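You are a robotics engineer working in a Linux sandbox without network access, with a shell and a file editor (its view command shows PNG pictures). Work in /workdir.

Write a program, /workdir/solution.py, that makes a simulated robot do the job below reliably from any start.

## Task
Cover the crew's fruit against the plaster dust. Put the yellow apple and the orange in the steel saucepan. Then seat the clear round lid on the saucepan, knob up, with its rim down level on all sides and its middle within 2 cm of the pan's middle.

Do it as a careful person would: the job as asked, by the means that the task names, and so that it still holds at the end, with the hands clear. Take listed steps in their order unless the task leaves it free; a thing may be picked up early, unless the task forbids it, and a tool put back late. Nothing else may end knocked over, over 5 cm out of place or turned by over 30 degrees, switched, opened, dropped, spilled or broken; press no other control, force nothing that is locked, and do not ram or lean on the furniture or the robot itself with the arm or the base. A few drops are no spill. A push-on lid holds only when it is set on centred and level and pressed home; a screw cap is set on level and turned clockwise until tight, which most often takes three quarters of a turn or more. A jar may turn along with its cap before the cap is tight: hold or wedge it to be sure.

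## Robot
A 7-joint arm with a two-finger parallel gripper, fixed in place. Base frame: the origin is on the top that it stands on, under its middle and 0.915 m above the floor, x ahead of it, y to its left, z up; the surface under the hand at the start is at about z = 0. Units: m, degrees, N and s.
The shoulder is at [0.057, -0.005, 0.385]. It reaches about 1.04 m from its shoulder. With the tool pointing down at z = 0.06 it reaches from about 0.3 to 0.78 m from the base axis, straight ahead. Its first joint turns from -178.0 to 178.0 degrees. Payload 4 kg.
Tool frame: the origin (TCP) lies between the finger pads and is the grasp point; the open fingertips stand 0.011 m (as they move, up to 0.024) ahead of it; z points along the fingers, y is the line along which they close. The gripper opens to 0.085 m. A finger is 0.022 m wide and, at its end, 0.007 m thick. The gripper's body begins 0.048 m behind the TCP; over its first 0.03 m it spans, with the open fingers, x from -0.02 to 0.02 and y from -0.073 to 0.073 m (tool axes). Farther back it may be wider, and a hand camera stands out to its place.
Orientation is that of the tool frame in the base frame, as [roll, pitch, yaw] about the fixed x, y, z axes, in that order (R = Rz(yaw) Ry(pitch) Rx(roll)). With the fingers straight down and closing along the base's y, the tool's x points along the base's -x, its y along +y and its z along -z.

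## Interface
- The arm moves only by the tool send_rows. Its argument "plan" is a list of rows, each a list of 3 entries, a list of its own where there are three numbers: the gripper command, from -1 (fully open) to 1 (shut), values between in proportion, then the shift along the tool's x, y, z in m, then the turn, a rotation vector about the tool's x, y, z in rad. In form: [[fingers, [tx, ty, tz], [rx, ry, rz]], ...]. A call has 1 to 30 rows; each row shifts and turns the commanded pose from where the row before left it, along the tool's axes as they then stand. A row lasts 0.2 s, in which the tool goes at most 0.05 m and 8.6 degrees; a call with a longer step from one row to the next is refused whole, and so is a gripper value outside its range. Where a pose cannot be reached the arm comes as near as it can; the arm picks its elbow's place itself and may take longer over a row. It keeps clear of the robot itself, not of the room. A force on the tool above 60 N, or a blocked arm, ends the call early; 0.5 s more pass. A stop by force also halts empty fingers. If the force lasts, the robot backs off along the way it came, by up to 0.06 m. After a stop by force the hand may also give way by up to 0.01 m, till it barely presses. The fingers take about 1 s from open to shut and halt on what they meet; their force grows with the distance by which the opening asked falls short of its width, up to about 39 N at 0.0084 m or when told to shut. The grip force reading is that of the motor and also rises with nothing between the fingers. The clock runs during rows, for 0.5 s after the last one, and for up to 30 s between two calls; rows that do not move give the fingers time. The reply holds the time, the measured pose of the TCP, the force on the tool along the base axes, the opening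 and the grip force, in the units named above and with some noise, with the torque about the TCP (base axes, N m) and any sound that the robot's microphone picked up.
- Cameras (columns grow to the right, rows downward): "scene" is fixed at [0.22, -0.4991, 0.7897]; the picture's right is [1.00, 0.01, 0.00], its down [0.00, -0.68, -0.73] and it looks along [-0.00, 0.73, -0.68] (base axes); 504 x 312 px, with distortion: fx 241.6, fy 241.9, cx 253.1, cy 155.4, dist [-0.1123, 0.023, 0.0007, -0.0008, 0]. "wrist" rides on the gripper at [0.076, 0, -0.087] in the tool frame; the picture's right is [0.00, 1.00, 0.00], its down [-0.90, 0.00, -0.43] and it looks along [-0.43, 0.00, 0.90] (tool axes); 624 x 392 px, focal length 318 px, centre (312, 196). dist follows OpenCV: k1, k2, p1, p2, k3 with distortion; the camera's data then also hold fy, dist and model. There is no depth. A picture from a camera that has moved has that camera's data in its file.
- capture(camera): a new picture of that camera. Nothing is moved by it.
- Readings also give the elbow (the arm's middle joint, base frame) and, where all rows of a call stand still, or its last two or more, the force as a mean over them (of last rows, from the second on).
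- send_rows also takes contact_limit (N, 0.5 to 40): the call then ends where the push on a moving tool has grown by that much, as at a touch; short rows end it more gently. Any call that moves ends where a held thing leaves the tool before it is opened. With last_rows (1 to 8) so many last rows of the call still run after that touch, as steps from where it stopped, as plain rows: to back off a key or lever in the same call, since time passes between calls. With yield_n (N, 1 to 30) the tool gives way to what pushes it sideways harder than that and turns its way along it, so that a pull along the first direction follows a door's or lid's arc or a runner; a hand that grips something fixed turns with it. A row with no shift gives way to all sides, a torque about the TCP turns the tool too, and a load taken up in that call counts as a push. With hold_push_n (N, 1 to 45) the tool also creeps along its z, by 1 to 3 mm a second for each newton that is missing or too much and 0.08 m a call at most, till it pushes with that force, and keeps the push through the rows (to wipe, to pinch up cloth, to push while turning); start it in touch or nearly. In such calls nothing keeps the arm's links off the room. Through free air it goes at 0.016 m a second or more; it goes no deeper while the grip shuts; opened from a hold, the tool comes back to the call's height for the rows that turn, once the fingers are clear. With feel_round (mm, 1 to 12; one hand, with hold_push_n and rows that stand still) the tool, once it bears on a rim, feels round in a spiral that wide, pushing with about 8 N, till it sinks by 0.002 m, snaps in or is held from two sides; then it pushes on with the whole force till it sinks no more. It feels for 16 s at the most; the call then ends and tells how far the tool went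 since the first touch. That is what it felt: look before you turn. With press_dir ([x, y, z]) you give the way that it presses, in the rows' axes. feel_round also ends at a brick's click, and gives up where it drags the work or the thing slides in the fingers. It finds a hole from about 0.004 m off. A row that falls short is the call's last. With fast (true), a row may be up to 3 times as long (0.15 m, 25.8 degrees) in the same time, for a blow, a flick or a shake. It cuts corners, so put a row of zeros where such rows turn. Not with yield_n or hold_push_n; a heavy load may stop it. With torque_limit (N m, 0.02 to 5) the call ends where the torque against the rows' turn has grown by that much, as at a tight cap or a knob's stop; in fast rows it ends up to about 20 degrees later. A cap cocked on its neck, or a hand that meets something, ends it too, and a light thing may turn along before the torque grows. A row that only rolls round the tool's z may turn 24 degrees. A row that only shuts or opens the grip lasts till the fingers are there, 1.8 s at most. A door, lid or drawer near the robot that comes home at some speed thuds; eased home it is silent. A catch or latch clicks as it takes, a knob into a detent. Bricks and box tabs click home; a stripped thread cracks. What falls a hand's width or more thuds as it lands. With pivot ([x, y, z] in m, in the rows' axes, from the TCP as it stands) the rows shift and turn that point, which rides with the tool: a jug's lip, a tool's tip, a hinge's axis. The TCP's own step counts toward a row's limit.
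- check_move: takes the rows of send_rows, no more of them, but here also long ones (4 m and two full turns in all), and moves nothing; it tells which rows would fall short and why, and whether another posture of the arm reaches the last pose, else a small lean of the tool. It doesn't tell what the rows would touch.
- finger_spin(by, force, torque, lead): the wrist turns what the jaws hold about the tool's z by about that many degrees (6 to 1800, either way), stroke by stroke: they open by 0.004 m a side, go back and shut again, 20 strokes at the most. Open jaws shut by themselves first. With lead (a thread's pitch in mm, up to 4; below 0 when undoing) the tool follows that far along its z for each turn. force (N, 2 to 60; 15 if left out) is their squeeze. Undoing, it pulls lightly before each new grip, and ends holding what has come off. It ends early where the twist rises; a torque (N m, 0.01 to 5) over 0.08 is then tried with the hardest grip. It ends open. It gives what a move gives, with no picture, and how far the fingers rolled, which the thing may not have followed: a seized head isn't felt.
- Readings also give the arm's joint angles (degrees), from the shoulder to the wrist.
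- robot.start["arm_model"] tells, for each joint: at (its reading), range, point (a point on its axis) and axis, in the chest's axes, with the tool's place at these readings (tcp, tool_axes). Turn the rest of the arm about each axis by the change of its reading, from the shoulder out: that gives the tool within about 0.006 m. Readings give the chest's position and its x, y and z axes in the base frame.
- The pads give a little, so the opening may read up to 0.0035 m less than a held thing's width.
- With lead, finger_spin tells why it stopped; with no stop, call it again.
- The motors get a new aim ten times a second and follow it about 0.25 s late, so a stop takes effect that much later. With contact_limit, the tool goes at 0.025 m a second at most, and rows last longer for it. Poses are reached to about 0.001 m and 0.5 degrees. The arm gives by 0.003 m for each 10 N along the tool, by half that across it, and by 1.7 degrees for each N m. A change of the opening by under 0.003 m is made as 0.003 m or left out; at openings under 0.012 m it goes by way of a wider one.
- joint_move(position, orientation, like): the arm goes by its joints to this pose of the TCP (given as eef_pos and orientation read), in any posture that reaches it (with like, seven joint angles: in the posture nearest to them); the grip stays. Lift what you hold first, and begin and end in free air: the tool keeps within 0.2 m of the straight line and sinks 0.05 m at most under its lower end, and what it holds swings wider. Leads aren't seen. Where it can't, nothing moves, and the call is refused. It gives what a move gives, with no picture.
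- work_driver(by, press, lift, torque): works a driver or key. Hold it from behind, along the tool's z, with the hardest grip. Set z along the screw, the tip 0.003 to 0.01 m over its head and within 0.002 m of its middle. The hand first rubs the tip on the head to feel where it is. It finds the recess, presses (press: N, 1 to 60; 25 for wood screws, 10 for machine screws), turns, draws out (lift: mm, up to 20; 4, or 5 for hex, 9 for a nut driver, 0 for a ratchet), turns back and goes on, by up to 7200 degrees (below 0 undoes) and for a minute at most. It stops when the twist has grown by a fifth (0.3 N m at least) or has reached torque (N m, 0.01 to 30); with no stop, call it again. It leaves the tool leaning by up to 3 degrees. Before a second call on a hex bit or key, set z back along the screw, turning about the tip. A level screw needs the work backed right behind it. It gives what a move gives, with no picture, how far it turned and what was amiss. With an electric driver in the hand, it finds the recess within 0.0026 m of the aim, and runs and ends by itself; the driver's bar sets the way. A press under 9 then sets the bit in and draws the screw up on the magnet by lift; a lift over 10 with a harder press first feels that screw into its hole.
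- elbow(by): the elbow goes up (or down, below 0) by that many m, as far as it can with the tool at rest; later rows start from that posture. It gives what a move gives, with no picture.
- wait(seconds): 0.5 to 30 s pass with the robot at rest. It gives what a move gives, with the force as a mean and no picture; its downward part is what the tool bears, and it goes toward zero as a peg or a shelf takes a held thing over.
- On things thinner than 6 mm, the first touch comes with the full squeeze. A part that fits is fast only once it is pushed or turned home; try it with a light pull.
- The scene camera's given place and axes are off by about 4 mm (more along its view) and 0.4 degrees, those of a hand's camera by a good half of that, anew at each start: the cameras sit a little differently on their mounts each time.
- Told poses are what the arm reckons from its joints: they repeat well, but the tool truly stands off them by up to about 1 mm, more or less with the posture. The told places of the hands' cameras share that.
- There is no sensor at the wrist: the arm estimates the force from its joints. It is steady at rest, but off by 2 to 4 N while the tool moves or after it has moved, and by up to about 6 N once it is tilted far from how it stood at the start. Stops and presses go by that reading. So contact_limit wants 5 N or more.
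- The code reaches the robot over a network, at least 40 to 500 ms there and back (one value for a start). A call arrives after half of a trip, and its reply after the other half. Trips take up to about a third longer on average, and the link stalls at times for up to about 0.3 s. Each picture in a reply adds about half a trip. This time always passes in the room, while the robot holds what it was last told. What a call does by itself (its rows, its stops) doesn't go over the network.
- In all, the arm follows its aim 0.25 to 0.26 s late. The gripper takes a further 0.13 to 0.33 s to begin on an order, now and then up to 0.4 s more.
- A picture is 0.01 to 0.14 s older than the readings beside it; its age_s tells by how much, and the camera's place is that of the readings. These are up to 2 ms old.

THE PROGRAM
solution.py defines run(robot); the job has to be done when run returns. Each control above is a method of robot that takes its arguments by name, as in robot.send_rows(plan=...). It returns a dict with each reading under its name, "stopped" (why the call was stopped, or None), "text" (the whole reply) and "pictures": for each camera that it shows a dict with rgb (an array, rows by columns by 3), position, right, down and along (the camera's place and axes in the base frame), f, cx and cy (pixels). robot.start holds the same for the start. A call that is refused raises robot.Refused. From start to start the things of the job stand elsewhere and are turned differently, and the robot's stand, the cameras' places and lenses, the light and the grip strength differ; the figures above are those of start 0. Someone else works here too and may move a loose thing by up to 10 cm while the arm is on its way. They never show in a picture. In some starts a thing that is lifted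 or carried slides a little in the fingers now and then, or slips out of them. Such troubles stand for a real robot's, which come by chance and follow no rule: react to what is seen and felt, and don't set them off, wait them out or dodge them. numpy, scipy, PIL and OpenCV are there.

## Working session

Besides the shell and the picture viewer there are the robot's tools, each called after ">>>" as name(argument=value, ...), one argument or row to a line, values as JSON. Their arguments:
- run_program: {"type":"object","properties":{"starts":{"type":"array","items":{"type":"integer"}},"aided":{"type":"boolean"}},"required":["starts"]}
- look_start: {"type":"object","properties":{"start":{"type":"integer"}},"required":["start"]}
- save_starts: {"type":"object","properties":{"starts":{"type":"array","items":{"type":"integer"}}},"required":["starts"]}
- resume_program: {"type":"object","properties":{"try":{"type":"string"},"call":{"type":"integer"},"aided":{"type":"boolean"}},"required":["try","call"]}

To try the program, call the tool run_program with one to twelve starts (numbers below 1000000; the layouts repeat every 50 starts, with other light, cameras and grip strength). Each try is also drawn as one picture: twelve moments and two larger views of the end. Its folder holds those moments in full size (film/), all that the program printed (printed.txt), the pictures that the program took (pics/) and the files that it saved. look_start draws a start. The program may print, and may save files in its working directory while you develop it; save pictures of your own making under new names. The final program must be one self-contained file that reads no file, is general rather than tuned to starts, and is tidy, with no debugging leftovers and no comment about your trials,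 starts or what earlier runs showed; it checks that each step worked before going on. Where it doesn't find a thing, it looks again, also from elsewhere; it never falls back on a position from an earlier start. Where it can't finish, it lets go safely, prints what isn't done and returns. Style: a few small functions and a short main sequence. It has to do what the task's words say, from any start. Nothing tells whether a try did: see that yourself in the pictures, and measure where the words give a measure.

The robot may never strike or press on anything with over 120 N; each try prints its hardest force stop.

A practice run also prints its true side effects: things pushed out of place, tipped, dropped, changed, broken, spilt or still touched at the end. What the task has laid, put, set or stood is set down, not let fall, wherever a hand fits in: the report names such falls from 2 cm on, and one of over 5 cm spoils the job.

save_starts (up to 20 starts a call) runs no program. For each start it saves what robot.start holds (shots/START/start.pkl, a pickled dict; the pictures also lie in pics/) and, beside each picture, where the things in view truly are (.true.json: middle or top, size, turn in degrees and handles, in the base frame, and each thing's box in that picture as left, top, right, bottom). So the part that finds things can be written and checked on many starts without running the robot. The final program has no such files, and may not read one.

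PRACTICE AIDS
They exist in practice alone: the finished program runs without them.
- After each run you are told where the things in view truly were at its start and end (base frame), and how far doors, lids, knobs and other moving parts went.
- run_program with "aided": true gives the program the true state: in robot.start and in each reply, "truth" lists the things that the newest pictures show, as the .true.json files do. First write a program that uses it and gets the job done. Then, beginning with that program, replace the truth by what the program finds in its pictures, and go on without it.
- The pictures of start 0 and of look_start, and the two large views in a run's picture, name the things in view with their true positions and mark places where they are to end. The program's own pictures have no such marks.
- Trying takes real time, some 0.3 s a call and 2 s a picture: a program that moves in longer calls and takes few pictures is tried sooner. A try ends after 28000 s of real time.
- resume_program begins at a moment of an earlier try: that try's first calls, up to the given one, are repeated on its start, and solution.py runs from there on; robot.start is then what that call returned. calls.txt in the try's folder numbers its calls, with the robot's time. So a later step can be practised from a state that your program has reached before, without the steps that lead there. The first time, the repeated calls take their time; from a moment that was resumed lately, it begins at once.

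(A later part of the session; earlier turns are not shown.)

>>> run_program(
  starts=[78,79,80,81,82,83,84,85,86,87,88,89],
  aided=false,
)

```text
start 78: the program ran to its end; ended at 188 s after 119 calls; force stops 0; side effects: none; picture: runs/027_start78/film.png
truly, at the start (base frame, m): apple middle [0.983, 0.028, 0.033], turned -11.0 degrees; saucepan top [0.4, 0.0, 0.005], turned 0.0 degrees; orange middle [0.826, 0.076, 0.036], turned -116.0 degrees; saucepan lid middle [0.64, 0.02, 0.029], turned -180.0 degrees; cordless driver direction switch middle [0.388, -0.23, 0.222], slid to 0.0 (shut 0.0, open 0.012); cordless driver chuck middle [0.497, -0.23, 0.19], turned to -0.0 degrees (shut 0.0, open 360.0); cordless driver middle [0.409, -0.23, 0.131], turned -90.0 degrees; cordless driver trigger middle [0.43, -0.23, 0.142], slid to -0.0 (shut 0.0, open 0.007); cordless drill chuck middle [0.23, -0.298, 0.19], turned to -0.0 degrees (shut 0.0, open 360.0); cordless drill direction switch middle [0.23, -0.188, 0.222], slid to 0.0 (shut 0.0, open 0.012); cordless drill middle [0.23, -0.209, 0.131], turned -180.0 degrees; loose hinge screw middle [0.505, -0.375, 0.036], slid to 0.0002 (shut 0.0, open 0.014); battery pack middle [0.414, -0.23, 0.023], turned -90.0 degrees; spare cabinet door middle [0.38, -0.465, 0.013], turned -180.0 degrees; nine-volt battery middle [0.515, -0.26, 0.023], turned -90.0 degrees; nine-volt battery middle [0.515, -0.205, 0.023], turned -90.0 degrees
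truly, at the end (base frame, m): apple middle [0.398, -0.034, 0.038], turned -106.0 degrees; orange middle [0.399, 0.042, 0.041], turned -32.0 degrees; saucepan lid middle [0.401, -0.001, 0.116], turned -175.0 degrees; saucepan middle [0.483, 0.0, 0.049], turned 0.0 degrees; cordless driver direction switch middle [0.388, -0.23, 0.222], slid to 0.0 (shut 0.0, open 0.012); cordless drill direction switch middle [0.23, -0.188, 0.222], slid to 0.0 (shut 0.0, open 0.012); cordless driver middle [0.409, -0.23, 0.131], turned -90.0 degrees; cordless driver chuck middle [0.497, -0.23, 0.19], turned to -0.0 degrees (shut 0.0, open 360.0); cordless driver trigger middle [0.43, -0.23, 0.142], slid to -0.0 (shut 0.0, open 0.007); cordless drill middle [0.23, -0.209, 0.131], turned -180.0 degrees; nine-volt battery middle [0.515, -0.15, 0.023], turned -90.0 degrees; battery pack middle [0.414, -0.23, 0.023], turned -90.0 degrees; nine-volt battery middle [0.515, -0.205, 0.023], turned -90.0 degrees; cordless drill chuck middle [0.23, -0.298, 0.19], turned to -0.0 degrees (shut 0.0, open 360.0); battery tester button middle [0.6, -0.16, 0.027], slid to -0.0 (shut 0.0, open 0.003); battery pack middle [0.23, -0.214, 0.023], turned -180.0 degrees
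truly, parts that move: cordless driver direction switch slides from 0 (shut) to 12 (open) mm: 0 at the start, 0 to 0 on the way, 0 at the end; cordless driver chuck turns from 0 (shut) to 360 (open) degrees: -0 at the start, -0 to -0 on the way, -0 at the end; cordless driver trigger slides from 0 (shut) to 7 (open) mm: -0 at the start, -0 to -0 on the way, -0 at the end; cordless drill chuck turns from 0 (shut) to 360 (open) degrees: -0 at the start, -0 to -0 on the way, -0 at the end; cordless drill direction switch slides from 0 (shut) to 12 (open) mm: 0 at the start, 0 to 0 on the way, 0 at the end; loose hinge screw slides from 0 (shut) to 14 (open) mm: 0.2 at the start, 0.2 to 0.2 on the way, 0.2 at the end; battery tester button slides from 0 (shut) to 3 (open) mm: -0 at the start, -0 to -0 on the way, -0 at the end; monoxide alarm test button slides from 0 (shut) to 3 (open) mm: -0 at the start, -0 to -0 on the way, -0 at the end
Done: the apple and the orange are in the saucepan, and the lid is seated on it.

start 79: the program ran to its end; ended at 228 s after 143 calls; force stops 0; side effects: none; picture: runs/027_start79/film.png
truly, at the start (base frame, m): apple middle [0.866, 0.089, 0.033], turned 1.0 degrees; saucepan top [0.4, 0.0, 0.005], turned 0.0 degrees; orange middle [1.003, 0.032, 0.036], turned 115.0 degrees; saucepan lid middle [0.64, 0.02, 0.029], turned 180.0 degrees; cordless driver chuck middle [0.496, -0.23, 0.19], turned to -0.0 degrees (shut 0.0, open 360.0); cordless driver direction switch middle [0.388, -0.23, 0.222], slid to 0.0 (shut 0.0, open 0.012); cordless driver trigger middle [0.43, -0.23, 0.142], slid to -0.0 (shut 0.0, open 0.007); cordless driver middle [0.409, -0.23, 0.131], turned -90.0 degrees; nine-volt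 battery middle [0.515, -0.205, 0.023], turned -90.0 degrees; nine-volt battery middle [0.515, -0.26, 0.023], turned -90.0 degrees; nine-volt battery middle [0.515, -0.15, 0.023], turned -90.0 degrees; cordless drill middle [0.23, -0.209, 0.131], turned 180.0 degrees; battery pack middle [0.414, -0.23, 0.023], turned -90.0 degrees; battery tester button middle [0.6, -0.16, 0.027], slid to -0.0 (shut 0.0, open 0.003); loose hinge screw middle [0.505, -0.375, 0.036], slid to 0.0002 (shut 0.0, open 0.014); battery tester middle [0.6, -0.2, 0.014], turned 180.0 degrees
truly, at the end (base frame, m): apple middle [0.4, 0.038, 0.038], turned 84.0 degrees; orange middle [0.402, -0.038, 0.042], turned 20.0 degrees; saucepan lid middle [0.4, -0.001, 0.115], turned 175.0 degrees; cordless driver middle [0.409, -0.23, 0.131], turned -90.0 degrees; cordless driver chuck middle [0.496, -0.23, 0.19], turned to -0.0 degrees (shut 0.0, open 360.0); cordless driver trigger middle [0.43, -0.23, 0.142], slid to -0.0 (shut 0.0, open 0.007); cordless drill middle [0.23, -0.209, 0.131], turned 180.0 degrees; saucepan middle [0.483, 0.0, 0.049], turned 0.0 degrees; nine-volt battery middle [0.515, -0.15, 0.023], turned -90.0 degrees; battery pack middle [0.414, -0.23, 0.023], turned -90.0 degrees; nine-volt battery middle [0.515, -0.205, 0.023], turned -90.0 degrees; battery pack middle [0.23, -0.214, 0.023], turned 180.0 degrees; nine-volt battery middle [0.515, -0.26, 0.023], turned -90.0 degrees; battery tester middle [0.6, -0.2, 0.014], turned 180.0 degrees; battery pack middle [0.13, -0.19, 0.023], turned 180.0 degrees
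truly, parts that move: cordless driver chuck turns from 0 (shut) to 360 (open) degrees: -0 at the start, -0 to -0 on the way, -0 at the end; cordless driver direction switch slides from 0 (shut) to 12 (open) mm: 0 at the start, 0 to 0 on the way, 0 at the end; cordless driver trigger slides from 0 (shut) to 7 (open) mm: -0 at the start, -0 to -0 on the way, -0 at the end; battery tester button slides from 0 (shut) to 3 (open) mm: -0 at the start, -0 to -0 on the way, -0 at the end; loose hinge screw slides from 0 (shut) to 14 (open) mm: 0.2 at the start, 0.2 to 0.2 on the way, 0.2 at the end; monoxide alarm test button slides from 0 (shut) to 3 (open) mm: -0 at the start, -0 to -0 on the way, -0 at the end; smoke alarm test button slides from 0 (shut) to 3 (open) mm: -0 at the start, -0 to -0 on the way, -0 at the end
Setback: the lid is not where it was.
Done: the apple and the orange are in the saucepan, and the lid is seated on it.

start 80: the program ran to its end; ended at 232 s after 143 calls; force stops 0; side effects: none; picture: runs/027_start80/film.png
truly, at the start (base frame, m): apple middle [0.859, 0.072, 0.033], turned -75.0 degrees; orange middle [1.003, 0.032, 0.036], turned -129.0 degrees; saucepan lid middle [0.64, 0.02, 0.029], turned 180.0 degrees; cordless driver chuck middle [0.496, -0.23, 0.19], turned to -0.0 degrees (shut 0.0, open 360.0); cordless driver trigger middle [0.43, -0.23, 0.142], slid to -0.0 (shut 0.0, open 0.007); cordless driver middle [0.409, -0.23, 0.131], turned -90.0 degrees; saucepan middle [0.483, 0.0, 0.049], turned 0.0 degrees; nine-volt battery middle [0.515, -0.15, 0.023], turned -90.0 degrees; battery tester button middle [0.6, -0.16, 0.027], slid to -0.0 (shut 0.0, open 0.003); nine-volt battery middle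 [0.515, -0.205, 0.023], turned -90.0 degrees; battery tester middle [0.6, -0.2, 0.014], turned 180.0 degrees; nine-volt battery middle [0.515, -0.26, 0.023], turned -90.0 degrees; monoxide alarm test button middle [0.74, -0.182, 0.039], slid to -0.0 (shut 0.0, open 0.003); battery pack middle [0.414, -0.23, 0.023], turned -90.0 degrees; cordless drill middle [0.23, -0.209, 0.131], turned 180.0 degrees; monoxide alarm middle [0.74, -0.21, 0.018], turned 180.0 degrees
truly, at the end (base frame, m): apple middle [0.4, 0.041, 0.038], turned 11.0 degrees; orange middle [0.395, -0.034, 0.043], turned 140.0 degrees; saucepan lid middle [0.401, 0.0, 0.115], turned 175.0 degrees; cordless driver middle [0.409, -0.23, 0.131], turned -90.0 degrees; cordless driver chuck middle [0.496, -0.23, 0.19], turned to -0.0 degrees (shut 0.0, open 360.0); cordless drill middle [0.23, -0.209, 0.131], turned 180.0 degrees; saucepan middle [0.483, 0.0, 0.049], turned 0.0 degrees; nine-volt battery middle [0.515, -0.15, 0.023], turned -90.0 degrees; battery pack middle [0.414, -0.23, 0.023], turned -90.0 degrees; nine-volt battery middle [0.515, -0.205, 0.023], turned -90.0 degrees; battery pack middle [0.23, -0.214, 0.023], turned 180.0 degrees; nine-volt battery middle [0.515, -0.26, 0.023], turned -90.0 degrees; battery tester middle [0.6, -0.2, 0.014], turned 180.0 degrees; battery pack middle [0.13, -0.19, 0.023], turned 180.0 degrees
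truly, parts that move: cordless driver chuck turns from 0 (shut) to 360 (open) degrees: -0 at the start, -0 to -0 on the way, -0 at the end; cordless driver trigger slides from 0 (shut) to 7 (open) mm: -0 at the start, -0 to -0 on the way, -0 at the end; battery tester button slides from 0 (shut) to 3 (open) mm: -0 at the start, -0 to -0 on the way, -0 at the end; monoxide alarm test button slides from 0 (shut) to 3 (open) mm: -0 at the start, -0 to -0 on the way, -0 at the end; cordless driver direction switch slides from 0 (shut) to 12 (open) mm: 0 at the start, 0 to 0 on the way, 0 at the end; smoke alarm test button slides from 0 (shut) to 3 (open) mm: -0 at the start, -0 to -0 on the way, -0 at the end
Setback: the lid is not where it was.
Done: the apple and the orange are in the saucepan, and the lid is seated on it.

start 81: the program ran to its end; ended at 206 s after 119 calls; force stops 0; side effects: none; picture: runs/027_start81/film.png
truly, at the start (base frame, m): apple middle [0.968, 0.118, 0.033], turned 82.0 degrees; saucepan top [0.4, 0.0, 0.005], turned 0.0 degrees; orange middle [0.94, -0.036, 0.036], turned -23.0 degrees; saucepan lid middle [0.64, 0.02, 0.029], turned 180.0 degrees
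truly, at the end (base frame, m): apple middle [0.398, -0.031, 0.038], turned -19.0 degrees; orange middle [0.399, 0.042, 0.041], turned 68.0 degrees; saucepan lid middle [0.4, -0.001, 0.116], turned -170.0 degrees; saucepan middle [0.483, 0.0, 0.049], turned 0.0 degrees; cordless driver direction switch middle [0.388, -0.23, 0.222], slid to 0.0 (shut 0.0, open 0.012); cordless drill direction switch middle [0.23, -0.188, 0.222], slid to 0.0 (shut 0.0, open 0.012); cordless driver middle [0.409, -0.23, 0.131], turned -90.0 degrees; cordless driver chuck middle [0.496, -0.23, 0.19], turned to -0.0 degrees (shut 0.0, open 360.0); cordless driver trigger middle [0.43, -0.23, 0.142], slid to -0.0 (shut 0.0, open 0.007); cordless drill middle [0.23, -0.209, 0.131], turned 180.0 degrees; nine-volt battery middle [0.515, -0.15, 0.023], turned -90.0 degrees; battery pack middle [0.414, -0.23, 0.023], turned -90.0 degrees; nine-volt battery middle [0.515, -0.205, 0.023], turned -90.0 degrees; cordless drill chuck middle [0.23, -0.298, 0.19], turned to -0.0 degrees (shut 0.0, open 360.0); battery tester button middle [0.6, -0.16, 0.027], slid to -0.0 (shut 0.0, open 0.003); battery pack middle [0.23, -0.214, 0.023], turned 180.0 degrees
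truly, parts that move: cordless driver chuck turns from 0 (shut) to 360 (open) degrees: -0 at the start, -0 to -0 on the way, -0 at the end; cordless driver direction switch slides from 0 (shut) to 12 (open) mm: 0 at the start, 0 to 0 on the way, 0 at the end; cordless drill direction switch slides from 0 (shut) to 12 (open) mm: 0 at the start, 0 to 0 on the way, 0 at the end; battery tester button slides from 0 (shut) to 3 (open) mm: -0 at the start, -0 to -0 on the way, -0 at the end; cordless driver trigger slides from 0 (shut) to 7 (open) mm: -0 at the start, -0 to -0 on the way, -0 at the end; cordless drill chuck turns from 0 (shut) to 360 (open) degrees: -0 at the start, -0 to -0 on the way, -0 at the end; monoxide alarm test button slides from 0 (shut) to 3 (open) mm: -0 at the start, -0 to -0 on the way, -0 at the end; smoke alarm test button slides from 0 (shut) to 3 (open) mm: -0 at the start, -0 to -0 on the way, -0 at the end
Done: the apple and the orange are in the saucepan, and the lid is seated on it.

start 82: the program ran to its end; ended at 195 s after 119 calls; force stops 0; side effects: none; picture: runs/027_start82/film.png
truly, at the start (base frame, m): apple middle [0.833, 0.11, 0.033], turned 140.0 degrees; saucepan top [0.4, 0.0, 0.005], turned 0.0 degrees; orange middle [0.987, -0.04, 0.036], turned 34.0 degrees; saucepan lid middle [0.64, 0.02, 0.029], turned 180.0 degrees; cordless driver chuck middle [0.496, -0.23, 0.19], turned to -0.0 degrees (shut 0.0, open 360.0); cordless driver middle [0.409, -0.23, 0.131], turned -90.0 degrees; nine-volt battery middle [0.515, -0.15, 0.023], turned -90.0 degrees; battery tester button middle [0.6, -0.16, 0.027], slid to -0.0 (shut 0.0, open 0.003); nine-volt battery middle [0.515, -0.205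, 0.023], turned -90.0 degrees; saucepan middle [0.483, 0.0, 0.049], turned 0.0 degrees; battery tester middle [0.6, -0.2, 0.014], turned 180.0 degrees; nine-volt battery middle [0.515, -0.26, 0.023], turned -90.0 degrees; battery pack middle [0.414, -0.23, 0.023], turned -90.0 degrees; cordless drill middle [0.23, -0.209, 0.131], turned 180.0 degrees; monoxide alarm test button middle [0.74, -0.182, 0.039], slid to -0.0 (shut 0.0, open 0.003); cordless drill chuck middle [0.23, -0.298, 0.19], turned to -0.0 degrees (shut 0.0, open 360.0)
truly, at the end (base frame, m): apple middle [0.4, 0.038, 0.038], turned -138.0 degrees; orange middle [0.399, -0.044, 0.042], turned -49.0 degrees; saucepan lid middle [0.4, -0.001, 0.116], turned -175.0 degrees; saucepan middle [0.483, 0.0, 0.049], turned 0.0 degrees; cordless driver direction switch middle [0.388, -0.23, 0.222], slid to 0.0 (shut 0.0, open 0.012); cordless drill direction switch middle [0.23, -0.188, 0.222], slid to 0.0 (shut 0.0, open 0.012); cordless driver middle [0.409, -0.23, 0.131], turned -90.0 degrees; cordless driver chuck middle [0.496, -0.23, 0.19], turned to -0.0 degrees (shut 0.0, open 360.0); cordless driver trigger middle [0.43, -0.23, 0.142], slid to -0.0 (shut 0.0, open 0.007); cordless drill middle [0.23, -0.209, 0.131], turned 180.0 degrees; nine-volt battery middle [0.515, -0.15, 0.023], turned -90.0 degrees; battery pack middle [0.414, -0.23, 0.023], turned -90.0 degrees; nine-volt battery middle [0.515, -0.205, 0.023], turned -90.0 degrees; cordless drill chuck middle [0.23, -0.298, 0.19], turned to -0.0 degrees (shut 0.0, open 360.0); battery tester button middle [0.6, -0.16, 0.027], slid to -0.0 (shut 0.0, open 0.003); battery pack middle [0.23, -0.214, 0.023], turned 180.0 degrees
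truly, parts that move: cordless driver chuck turns from 0 (shut) to 360 (open) degrees: -0 at the start, -0 to -0 on the way, -0 at the end; battery tester button slides from 0 (shut) to 3 (open) mm: -0 at the start, -0 to -0 on the way, -0 at the end; monoxide alarm test button slides from 0 (shut) to 3 (open) mm: -0 at the start, -0 to -0 on the way, -0 at the end; cordless drill chuck turns from 0 (shut) to 360 (open) degrees: -0 at the start, -0 to -0 on the way, -0 at the end; cordless driver trigger slides from 0 (shut) to 7 (open) mm: -0 at the start, -0 to -0 on the way, -0 at the end; smoke alarm test button slides from 0 (shut) to 3 (open) mm: -0 at the start, -0 to -0 on the way, -0 at the end; work light head turns from 0 (shut) to 60 (open) degrees: 0 at the start, 0 to 0 on the way, 0 at the end; cordless driver direction switch slides from 0 (shut) to 12 (open) mm: 0 at the start, 0 to 0 on the way, 0 at the end
Done: the apple and the orange are in the saucepan, and the lid is seated on it.

start 83: the program ran to its end; ended at 197 s after 119 calls; force stops 0; side effects: none; picture: runs/027_start83/film.png
truly, at the start (base frame, m): apple middle [0.992, 0.063, 0.033], turned 80.0 degrees; saucepan top [0.4, 0.0, 0.005], turned 0.0 degrees; orange middle [0.885, -0.003, 0.036], turned -169.0 degrees; saucepan lid middle [0.64, 0.02, 0.029], turned 180.0 degrees
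truly, at the end (base frame, m): apple middle [0.4, -0.031, 0.038], turned -13.0 degrees; orange middle [0.399, 0.043, 0.041], turned -73.0 degrees; saucepan lid middle [0.4, -0.002, 0.116], turned -170.0 degrees; saucepan middle [0.483, -0.001, 0.049], turned 0.0 degrees; cordless driver direction switch middle [0.388, -0.23, 0.222], slid to 0.0 (shut 0.0, open 0.012); cordless drill direction switch middle [0.23, -0.188, 0.222], slid to 0.0 (shut 0.0, open 0.012); cordless driver middle [0.409, -0.23, 0.131], turned -90.0 degrees; cordless driver chuck middle [0.496, -0.23, 0.19], turned to -0.0 degrees (shut 0.0, open 360.0); cordless driver trigger middle [0.43, -0.23, 0.142], slid to -0.0 (shut 0.0, open 0.007); cordless drill middle [0.23, -0.209, 0.131], turned 180.0 degrees; nine-volt battery middle [0.515, -0.15, 0.023], turned -90.0 degrees; battery pack middle [0.414, -0.23, 0.023], turned -90.0 degrees; nine-volt battery middle [0.515, -0.205, 0.023], turned -90.0 degrees; battery tester button middle [0.6, -0.16, 0.027], slid to -0.0 (shut 0.0, open 0.003); battery pack middle [0.23, -0.214, 0.023], turned 180.0 degrees; nine-volt battery middle [0.515, -0.26, 0.023], turned -90.0 degrees
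truly, parts that move: cordless driver chuck turns from 0 (shut) to 360 (open) degrees: -0 at the start, -0 to -0 on the way, -0 at the end; cordless driver direction switch slides from 0 (shut) to 12 (open) mm: 0 at the start, 0 to 0 on the way, 0 at the end; cordless drill direction switch slides from 0 (shut) to 12 (open) mm: 0 at the start, 0 to 0 on the way, 0 at the end; battery tester button slides from 0 (shut) to 3 (open) mm: -0 at the start, -0 to -0 on the way, -0 at the end; cordless driver trigger slides from 0 (shut) to 7 (open) mm: -0 at the start, -0 to -0 on the way, -0 at the end; monoxide alarm test button slides from 0 (shut) to 3 (open) mm: -0 at the start, -0 to -0 on the way, -0 at the end; smoke alarm test button slides from 0 (shut) to 3 (open) mm: -0 at the start, -0 to -0 on the way, -0 at the end; cordless drill trigger slides from 0 (shut) to 7 (open) mm: -0 at the start, -0 to -0 on the way, -0 at the end
Done: the apple and the orange are in the saucepan, and the lid is seated on it.

start 84: the program ran to its end; ended at 187 s after 119 calls; force stops 0; side effects: none; picture: runs/027_start84/film.png
truly, at the start (base frame, m): apple middle [0.861, 0.064, 0.033], turned -151.0 degrees; saucepan top [0.4, 0.0, 0.005], turned 0.0 degrees; orange middle [0.906, -0.075, 0.036], turned 113.0 degrees; saucepan lid middle [0.64, 0.02, 0.029], turned -180.0 degrees; cordless driver direction switch middle [0.388, -0.23, 0.222], slid to 0.0 (shut 0.0, open 0.012); cordless driver chuck middle [0.497, -0.23, 0.19], turned to -0.0 degrees (shut 0.0, open 360.0); cordless driver middle [0.409, -0.23, 0.131], turned -90.0 degrees; cordless driver trigger middle [0.43, -0.23, 0.142], slid to -0.0 (shut 0.0, open 0.007); saucepan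 middle [0.483, 0.0, 0.049], turned 0.0 degrees; cordless drill middle [0.23, -0.209, 0.131], turned -180.0 degrees; nine-volt battery middle [0.515, -0.15, 0.023], turned -90.0 degrees; battery tester button middle [0.6, -0.16, 0.027], slid to -0.0 (shut 0.0, open 0.003); nine-volt battery middle [0.515, -0.205, 0.023], turned -90.0 degrees; battery pack middle [0.414, -0.23, 0.023], turned -90.0 degrees
truly, at the end (base frame, m): apple middle [0.4, 0.04, 0.038], turned -66.0 degrees; orange middle [0.399, -0.036, 0.041], turned 33.0 degrees; saucepan lid middle [0.4, 0.0, 0.115], turned -174.0 degrees; saucepan middle [0.483, 0.0, 0.049], turned 0.0 degrees; cordless driver direction switch middle [0.388, -0.23, 0.222], slid to 0.0 (shut 0.0, open 0.012); cordless drill direction switch middle [0.23, -0.188, 0.222], slid to 0.0 (shut 0.0, open 0.012); cordless driver chuck middle [0.497, -0.23, 0.19], turned to -0.0 degrees (shut 0.0, open 360.0); cordless driver middle [0.409, -0.23, 0.131], turned -90.0 degrees; cordless driver trigger middle [0.43, -0.23, 0.142], slid to -0.0 (shut 0.0, open 0.007); cordless drill middle [0.23, -0.209, 0.131], turned -180.0 degrees; nine-volt battery middle [0.515, -0.15, 0.023], turned -90.0 degrees; nine-volt battery middle [0.515, -0.205, 0.023], turned -90.0 degrees; battery pack middle [0.414, -0.23, 0.023], turned -90.0 degrees; battery tester button middle [0.6, -0.16, 0.027], slid to -0.0 (shut 0.0, open 0.003); battery pack middle [0.23, -0.214, 0.023], turned -180.0 degrees; battery tester middle [0.6, -0.2, 0.014], turned -180.0 degrees
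truly, parts that move: cordless driver direction switch slides from 0 (shut) to 12 (open) mm: 0 at the start, 0 to 0 on the way, 0 at the end; cordless driver chuck turns from 0 (shut) to 360 (open) degrees: -0 at the start, -0 to -0 on the way, -0 at the end; cordless driver trigger slides from 0 (shut) to 7 (open) mm: -0 at the start, -0 to -0 on the way, -0 at the end; battery tester button slides from 0 (shut) to 3 (open) mm: -0 at the start, -0 to -0 on the way, -0 at the end; monoxide alarm test button slides from 0 (shut) to 3 (open) mm: -0 at the start, -0 to -0 on the way, -0 at the end; smoke alarm test button slides from 0 (shut) to 3 (open) mm: -0 at the start, -0 to -0 on the way, -0 at the end; work light head turns from 0 (shut) to 60 (open) degrees: 0 at the start, 0 to 0 on the way, 0 at the end; cordless drill trigger slides from 0 (shut) to 7 (open) mm: -0 at the start, -0 to -0 on the way, -0 at the end
Done: the apple and the orange are in the saucepan, and the lid is seated on it.

start 85: the program ran to its end; ended at 238 s after 143 calls; force stops 0; side effects: none; picture: runs/027_start85/film.png
truly, at the start (base frame, m): apple middle [0.898, 0.069, 0.033], turned -39.0 degrees; saucepan top [0.4, 0.0, 0.005], turned 0.0 degrees; orange middle [0.89, -0.068, 0.036], turned -74.0 degrees; saucepan lid middle [0.64, 0.02, 0.029], turned 180.0 degrees; cordless driver direction switch middle [0.388, -0.23, 0.222], slid to 0.0 (shut 0.0, open 0.012); cordless driver chuck middle [0.496, -0.23, 0.19], turned to -0.0 degrees (shut 0.0, open 360.0); cordless driver middle [0.409, -0.23, 0.131], turned -90.0 degrees; cordless driver trigger middle [0.43, -0.23, 0.142], slid to -0.0 (shut 0.0, open 0.007); cordless drill middle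 [0.23, -0.209, 0.131], turned 180.0 degrees; battery pack middle [0.414, -0.23, 0.023], turned -90.0 degrees; nine-volt battery middle [0.515, -0.205, 0.023], turned -90.0 degrees; nine-volt battery middle [0.515, -0.15, 0.023], turned -90.0 degrees; nine-volt battery middle [0.515, -0.26, 0.023], turned -90.0 degrees; battery tester button middle [0.6, -0.16, 0.027], slid to -0.0 (shut 0.0, open 0.003); saucepan middle [0.483, 0.0, 0.049], turned 0.0 degrees; loose hinge screw middle [0.505, -0.375, 0.036], slid to 0.0002 (shut 0.0, open 0.014)
truly, at the end (base frame, m): apple middle [0.398, -0.04, 0.038], turned -135.0 degrees; orange middle [0.4, 0.041, 0.041], turned 21.0 degrees; saucepan lid middle [0.4, -0.001, 0.115], turned -176.0 degrees; saucepan middle [0.483, 0.0, 0.049], turned 0.0 degrees; cordless driver direction switch middle [0.388, -0.23, 0.222], slid to 0.0 (shut 0.0, open 0.012); cordless drill direction switch middle [0.23, -0.188, 0.222], slid to 0.0 (shut 0.0, open 0.012); cordless driver middle [0.409, -0.23, 0.131], turned -90.0 degrees; cordless driver chuck middle [0.496, -0.23, 0.19], turned to -0.0 degrees (shut 0.0, open 360.0); cordless driver trigger middle [0.43, -0.23, 0.142], slid to -0.0 (shut 0.0, open 0.007); cordless drill middle [0.23, -0.209, 0.131], turned 180.0 degrees; nine-volt battery middle [0.515, -0.15, 0.023], turned -90.0 degrees; battery pack middle [0.414, -0.23, 0.023], turned -90.0 degrees; nine-volt battery middle [0.515, -0.205, 0.023], turned -90.0 degrees; battery tester button middle [0.6, -0.16, 0.027], slid to -0.0 (shut 0.0, open 0.003); battery pack middle [0.23, -0.214, 0.023], turned 180.0 degrees; nine-volt battery middle [0.515, -0.26, 0.023], turned -90.0 degrees
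truly, parts that move: cordless driver direction switch slides from 0 (shut) to 12 (open) mm: 0 at the start, 0 to 0 on the way, 0 at the end; cordless driver chuck turns from 0 (shut) to 360 (open) degrees: -0 at the start, -0 to -0 on the way, -0 at the end; cordless driver trigger slides from 0 (shut) to 7 (open) mm: -0 at the start, -0 to -0 on the way, -0 at the end; battery tester button slides from 0 (shut) to 3 (open) mm: -0 at the start, -0 to -0 on the way, -0 at the end; loose hinge screw slides from 0 (shut) to 14 (open) mm: 0.2 at the start, 0.2 to 0.2 on the way, 0.2 at the end; monoxide alarm test button slides from 0 (shut) to 3 (open) mm: -0 at the start, -0 to -0 on the way, -0 at the end; smoke alarm test button slides from 0 (shut) to 3 (open) mm: -0 at the start, -0 to -0 on the way, -0 at the end; work light head turns from 0 (shut) to 60 (open) degrees: 0 at the start, 0 to 0 on the way, 0 at the end
Setback: the lid is not where it was.
Done: the apple and the orange are in the saucepan, and the lid is seated on it.

start 86: the program ran to its end; ended at 263 s after 143 calls; force stops 0; side effects: none; picture: runs/027_start86/film.png
truly, at the start (base frame, m): apple middle [0.801, 0.101, 0.033], turned 9.0 degrees; saucepan top [0.4, 0.0, 0.005], turned 0.0 degrees; orange middle [0.891, -0.075, 0.036], turned 49.0 degrees; saucepan lid middle [0.64, 0.02, 0.029], turned -180.0 degrees
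truly, at the end (base frame, m): apple middle [0.4, 0.04, 0.038], turned 90.0 degrees; orange middle [0.397, -0.038, 0.041], turned -38.0 degrees; saucepan lid middle [0.4, 0.002, 0.116], turned 175.0 degrees; cordless driver direction switch middle [0.388, -0.23, 0.222], slid to 0.0 (shut 0.0, open 0.012); cordless drill direction switch middle [0.23, -0.188, 0.222], slid to 0.0 (shut 0.0, open 0.012); cordless driver middle [0.409, -0.23, 0.131], turned -90.0 degrees; cordless driver chuck middle [0.497, -0.23, 0.19], turned to -0.0 degrees (shut 0.0, open 360.0); saucepan middle [0.483, 0.0, 0.049], turned 0.0 degrees; cordless drill middle [0.23, -0.209, 0.131], turned -180.0 degrees; nine-volt battery middle [0.515, -0.205, 0.023], turned -90.0 degrees; battery tester button middle [0.6, -0.16, 0.027], slid to -0.0 (shut 0.0, open 0.003); battery pack middle [0.23, -0.214, 0.023], turned -180.0 degrees; battery tester middle [0.6, -0.2, 0.014], turned -180.0 degrees; battery pack middle [0.13, -0.19, 0.023], turned -180.0 degrees
truly, parts that move: cordless driver chuck turns from 0 (shut) to 360 (open) degrees: -0 at the start, -0 to -0 on the way, -0 at the end; cordless driver direction switch slides from 0 (shut) to 12 (open) mm: 0 at the start, 0 to 0 on the way, 0 at the end; cordless drill direction switch slides from 0 (shut) to 12 (open) mm: 0 at the start, 0 to 0 on the way, 0 at the end; battery tester button slides from 0 (shut) to 3 (open) mm: -0 at the start, -0 to -0 on the way, -0 at the end; cordless driver trigger slides from 0 (shut) to 7 (open) mm: -0 at the start, -0 to -0 on the way, -0 at the end; monoxide alarm test button slides from 0 (shut) to 3 (open) mm: -0 at the start, -0 to -0 on the way, -0 at the end; smoke alarm test button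 slides from 0 (shut) to 3 (open) mm: -0 at the start, -0 to -0 on the way, -0 at the end; work light head turns from 0 (shut) to 60 (open) degrees: 0 at the start, 0 to 0 on the way, 0 at the end
Setback: the lid is not where it was.
Done: the apple and the orange are in the saucepan, and the lid is seated on it.

start 87: the program ran to its end; ended at 189 s after 119 calls; force stops 0; side effects: none; picture: runs/027_start87/film.png
truly, at the start (base frame, m): apple middle [0.814, 0.023, 0.033], turned 27.0 degrees; saucepan top [0.4, 0.0, 0.005], turned 0.0 degrees; orange middle [0.99, 0.047, 0.036], turned 113.0 degrees; saucepan lid middle [0.64, 0.02, 0.029], turned 180.0 degrees; cordless driver chuck middle [0.496, -0.23, 0.19], turned to -0.0 degrees (shut 0.0, open 360.0); cordless driver direction switch middle [0.388, -0.23, 0.222], slid to 0.0 (shut 0.0, open 0.012); cordless driver trigger middle [0.43, -0.23, 0.142], slid to -0.0 (shut 0.0, open 0.007); cordless driver middle [0.409, -0.23, 0.131], turned -90.0 degrees; nine-volt battery middle [0.515, -0.15, 0.023], turned -90.0 degrees; battery tester button middle [0.6, -0.16, 0.027], slid to -0.0 (shut 0.0, open 0.003); nine-volt battery middle [0.515, -0.205, 0.023], turned -90.0 degrees; battery tester middle [0.6, -0.2, 0.014], turned 180.0 degrees; saucepan middle [0.483, 0.0, 0.049], turned 0.0 degrees; nine-volt battery middle [0.515, -0.26, 0.023], turned -90.0 degrees; battery pack middle [0.414, -0.23, 0.023], turned -90.0 degrees; cordless drill middle [0.23, -0.209, 0.131], turned 180.0 degrees
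truly, at the end (base frame, m): apple middle [0.4, 0.036, 0.038], turned 114.0 degrees; orange middle [0.398, -0.043, 0.042], turned 16.0 degrees; saucepan lid middle [0.401, -0.001, 0.116], turned -175.0 degrees; saucepan middle [0.483, 0.0, 0.049], turned 0.0 degrees; cordless driver direction switch middle [0.388, -0.23, 0.222], slid to 0.0 (shut 0.0, open 0.012); cordless drill direction switch middle [0.23, -0.188, 0.222], slid to 0.0 (shut 0.0, open 0.012); cordless driver middle [0.409, -0.23, 0.131], turned -90.0 degrees; cordless driver chuck middle [0.496, -0.23, 0.19], turned to -0.0 degrees (shut 0.0, open 360.0); cordless driver trigger middle [0.43, -0.23, 0.142], slid to -0.0 (shut 0.0, open 0.007); cordless drill middle [0.23, -0.209, 0.131], turned 180.0 degrees; nine-volt battery middle [0.515, -0.15, 0.023], turned -90.0 degrees; battery pack middle [0.414, -0.23, 0.023], turned -90.0 degrees; nine-volt battery middle [0.515, -0.205, 0.023], turned -90.0 degrees; battery tester button middle [0.6, -0.16, 0.027], slid to -0.0 (shut 0.0, open 0.003); battery pack middle [0.23, -0.214, 0.023], turned 180.0 degrees; nine-volt battery middle [0.515, -0.26, 0.023], turned -90.0 degrees
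truly, parts that move: cordless driver chuck turns from 0 (shut) to 360 (open) degrees: -0 at the start, -0 to -0 on the way, -0 at the end; cordless driver direction switch slides from 0 (shut) to 12 (open) mm: 0 at the start, 0 to 0 on the way, 0 at the end; cordless driver trigger slides from 0 (shut) to 7 (open) mm: -0 at the start, -0 to -0 on the way, -0 at the end; battery tester button slides from 0 (shut) to 3 (open) mm: -0 at the start, -0 to -0 on the way, -0 at the end; monoxide alarm test button slides from 0 (shut) to 3 (open) mm: -0 at the start, -0 to -0 on the way, -0 at the end; smoke alarm test button slides from 0 (shut) to 3 (open) mm: -0 at the start, -0 to -0 on the way, -0 at the end; cordless drill direction switch slides from 0 (shut) to 12 (open) mm: 0 at the start, 0 to 0 on the way, 0 at the end
Done: the apple and the orange are in the saucepan, and the lid is seated on it.

start 88: the program ran to its end; ended at 236 s after 143 calls; force stops 0; side effects: none; picture: runs/027_start88/film.png
truly, at the start (base frame, m): apple middle [0.891, 0.113, 0.033], turned -164.0 degrees; saucepan top [0.4, 0.0, 0.005], turned 0.0 degrees; orange middle [0.823, -0.072, 0.036], turned -154.0 degrees; saucepan lid middle [0.64, 0.02, 0.029], turned 180.0 degrees; saucepan middle [0.483, 0.0, 0.049], turned 0.0 degrees; cordless driver chuck middle [0.496, -0.23, 0.19], turned to -0.0 degrees (shut 0.0, open 360.0); cordless driver direction switch middle [0.388, -0.23, 0.222], slid to 0.0 (shut 0.0, open 0.012); nine-volt battery middle [0.515, -0.15, 0.023], turned -90.0 degrees; cordless driver trigger middle [0.43, -0.23, 0.142], slid to -0.0 (shut 0.0, open 0.007); cordless driver middle [0.409, -0.23, 0.131], turned -90.0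 degrees; battery tester button middle [0.6, -0.16, 0.027], slid to -0.0 (shut 0.0, open 0.003)
truly, at the end (base frame, m): apple middle [0.399, -0.038, 0.038], turned 97.0 degrees; orange middle [0.399, 0.039, 0.041], turned -58.0 degrees; saucepan lid middle [0.4, 0.0, 0.115], turned -174.0 degrees; saucepan middle [0.483, 0.0, 0.049], turned 0.0 degrees; cordless driver direction switch middle [0.388, -0.23, 0.222], slid to 0.0 (shut 0.0, open 0.012); cordless drill direction switch middle [0.23, -0.188, 0.222], slid to 0.0 (shut 0.0, open 0.012); cordless driver middle [0.409, -0.23, 0.131], turned -90.0 degrees; cordless driver chuck middle [0.496, -0.23, 0.19], turned to -0.0 degrees (shut 0.0, open 360.0); cordless driver trigger middle [0.43, -0.23, 0.142], slid to -0.0 (shut 0.0, open 0.007); cordless drill middle [0.23, -0.209, 0.131], turned 180.0 degrees; nine-volt battery middle [0.515, -0.15, 0.023], turned -90.0 degrees; battery pack middle [0.414, -0.23, 0.023], turned -90.0 degrees; nine-volt battery middle [0.515, -0.205, 0.023], turned -90.0 degrees; cordless drill chuck middle [0.23, -0.298, 0.19], turned to -0.0 degrees (shut 0.0, open 360.0); battery tester button middle [0.6, -0.16, 0.027], slid to -0.0 (shut 0.0, open 0.003); battery pack middle [0.23, -0.214, 0.023], turned 180.0 degrees
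truly, parts that move: cordless driver chuck turns from 0 (shut) to 360 (open) degrees: -0 at the start, -0 to -0 on the way, -0 at the end; cordless driver direction switch slides from 0 (shut) to 12 (open) mm: 0 at the start, 0 to 0 on the way, 0 at the end; cordless driver trigger slides from 0 (shut) to 7 (open) mm: -0 at the start, -0 to -0 on the way, -0 at the end; battery tester button slides from 0 (shut) to 3 (open) mm: -0 at the start, -0 to -0 on the way, -0 at the end; cordless drill direction switch slides from 0 (shut) to 12 (open) mm: 0 at the start, 0 to 0 on the way, 0 at the end; cordless drill chuck turns from 0 (shut) to 360 (open) degrees: -0 at the start, -0 to -0 on the way, -0 at the end; monoxide alarm test button slides from 0 (shut) to 3 (open) mm: -0 at the start, -0 to -0 on the way, -0 at the end; smoke alarm test button slides from 0 (shut) to 3 (open) mm: -0 at the start, -0 to -0 on the way, -0 at the end
Setback: the lid is not where it was.
Done: the apple and the orange are in the saucepan, and the lid is seated on it.

start 89: the program ran to its end; ended at 258 s after 143 calls; force stops 0; side effects: none; picture: runs/027_start89/film.png
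truly, at the start (base frame, m): apple middle [0.922, -0.059, 0.033], turned -114.0 degrees; saucepan top [0.4, 0.0, 0.005], turned 0.0 degrees; orange middle [1.003, 0.075, 0.036], turned 67.0 degrees; saucepan lid middle [0.64, 0.02, 0.029], turned 180.0 degrees; saucepan middle [0.483, 0.0, 0.049], turned 0.0 degrees
truly, at the end (base frame, m): apple middle [0.4, 0.038, 0.038], turned -20.0 degrees; orange middle [0.395, -0.042, 0.042], turned -23.0 degrees; saucepan lid middle [0.4, 0.0, 0.115], turned -175.0 degrees; saucepan middle [0.483, 0.0, 0.049], turned 0.0 degrees; cordless driver direction switch middle [0.388, -0.23, 0.222], slid to 0.0 (shut 0.0, open 0.012); cordless drill direction switch middle [0.23, -0.188, 0.222], slid to 0.0 (shut 0.0, open 0.012); cordless driver middle [0.409, -0.23, 0.131], turned -90.0 degrees; cordless driver chuck middle [0.496, -0.23, 0.19], turned to -0.0 degrees (shut 0.0, open 360.0); cordless driver trigger middle [0.43, -0.23, 0.142], slid to -0.0 (shut 0.0, open 0.007); cordless drill middle [0.23, -0.209, 0.131], turned 180.0 degrees; nine-volt battery middle [0.515, -0.15, 0.023], turned -90.0 degrees; battery pack middle [0.414, -0.23, 0.023], turned -90.0 degrees; nine-volt battery middle [0.515, -0.205, 0.023], turned -90.0 degrees; battery tester button middle [0.6, -0.16, 0.027], slid to -0.0 (shut 0.0, open 0.003); battery pack middle [0.23, -0.214, 0.023], turned 180.0 degrees; nine-volt battery middle [0.515, -0.26, 0.023], turned -90.0 degrees
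truly, parts that move: cordless driver chuck turns from 0 (shut) to 360 (open) degrees: -0 at the start, -0 to -0 on the way, -0 at the end; cordless driver direction switch slides from 0 (shut) to 12 (open) mm: 0 at the start, 0 to 0 on the way, 0 at the end; cordless driver trigger slides from 0 (shut) to 7 (open) mm: -0 at the start, -0 to -0 on the way, -0 at the end; battery tester button slides from 0 (shut) to 3 (open) mm: -0 at the start, -0 to -0 on the way, -0 at the end; monoxide alarm test button slides from 0 (shut) to 3 (open) mm: -0 at the start, -0 to -0 on the way, -0 at the end; smoke alarm test button slides from 0 (shut) to 3 (open) mm: -0 at the start, -0 to -0 on the way, -0 at the end; work light head turns from 0 (shut) to 60 (open) degrees: 0 at the start, 0 to 0 on the way, 0 at the end; loose hinge screw slides from 0 (shut) to 14 (open) mm: 0.2 at the start, 0.2 to 0.2 on the way, 0.2 at the end
Setback: the lid is not where it was.
Done: the apple and the orange are in the saucepan, and the lid is seated on it.
```

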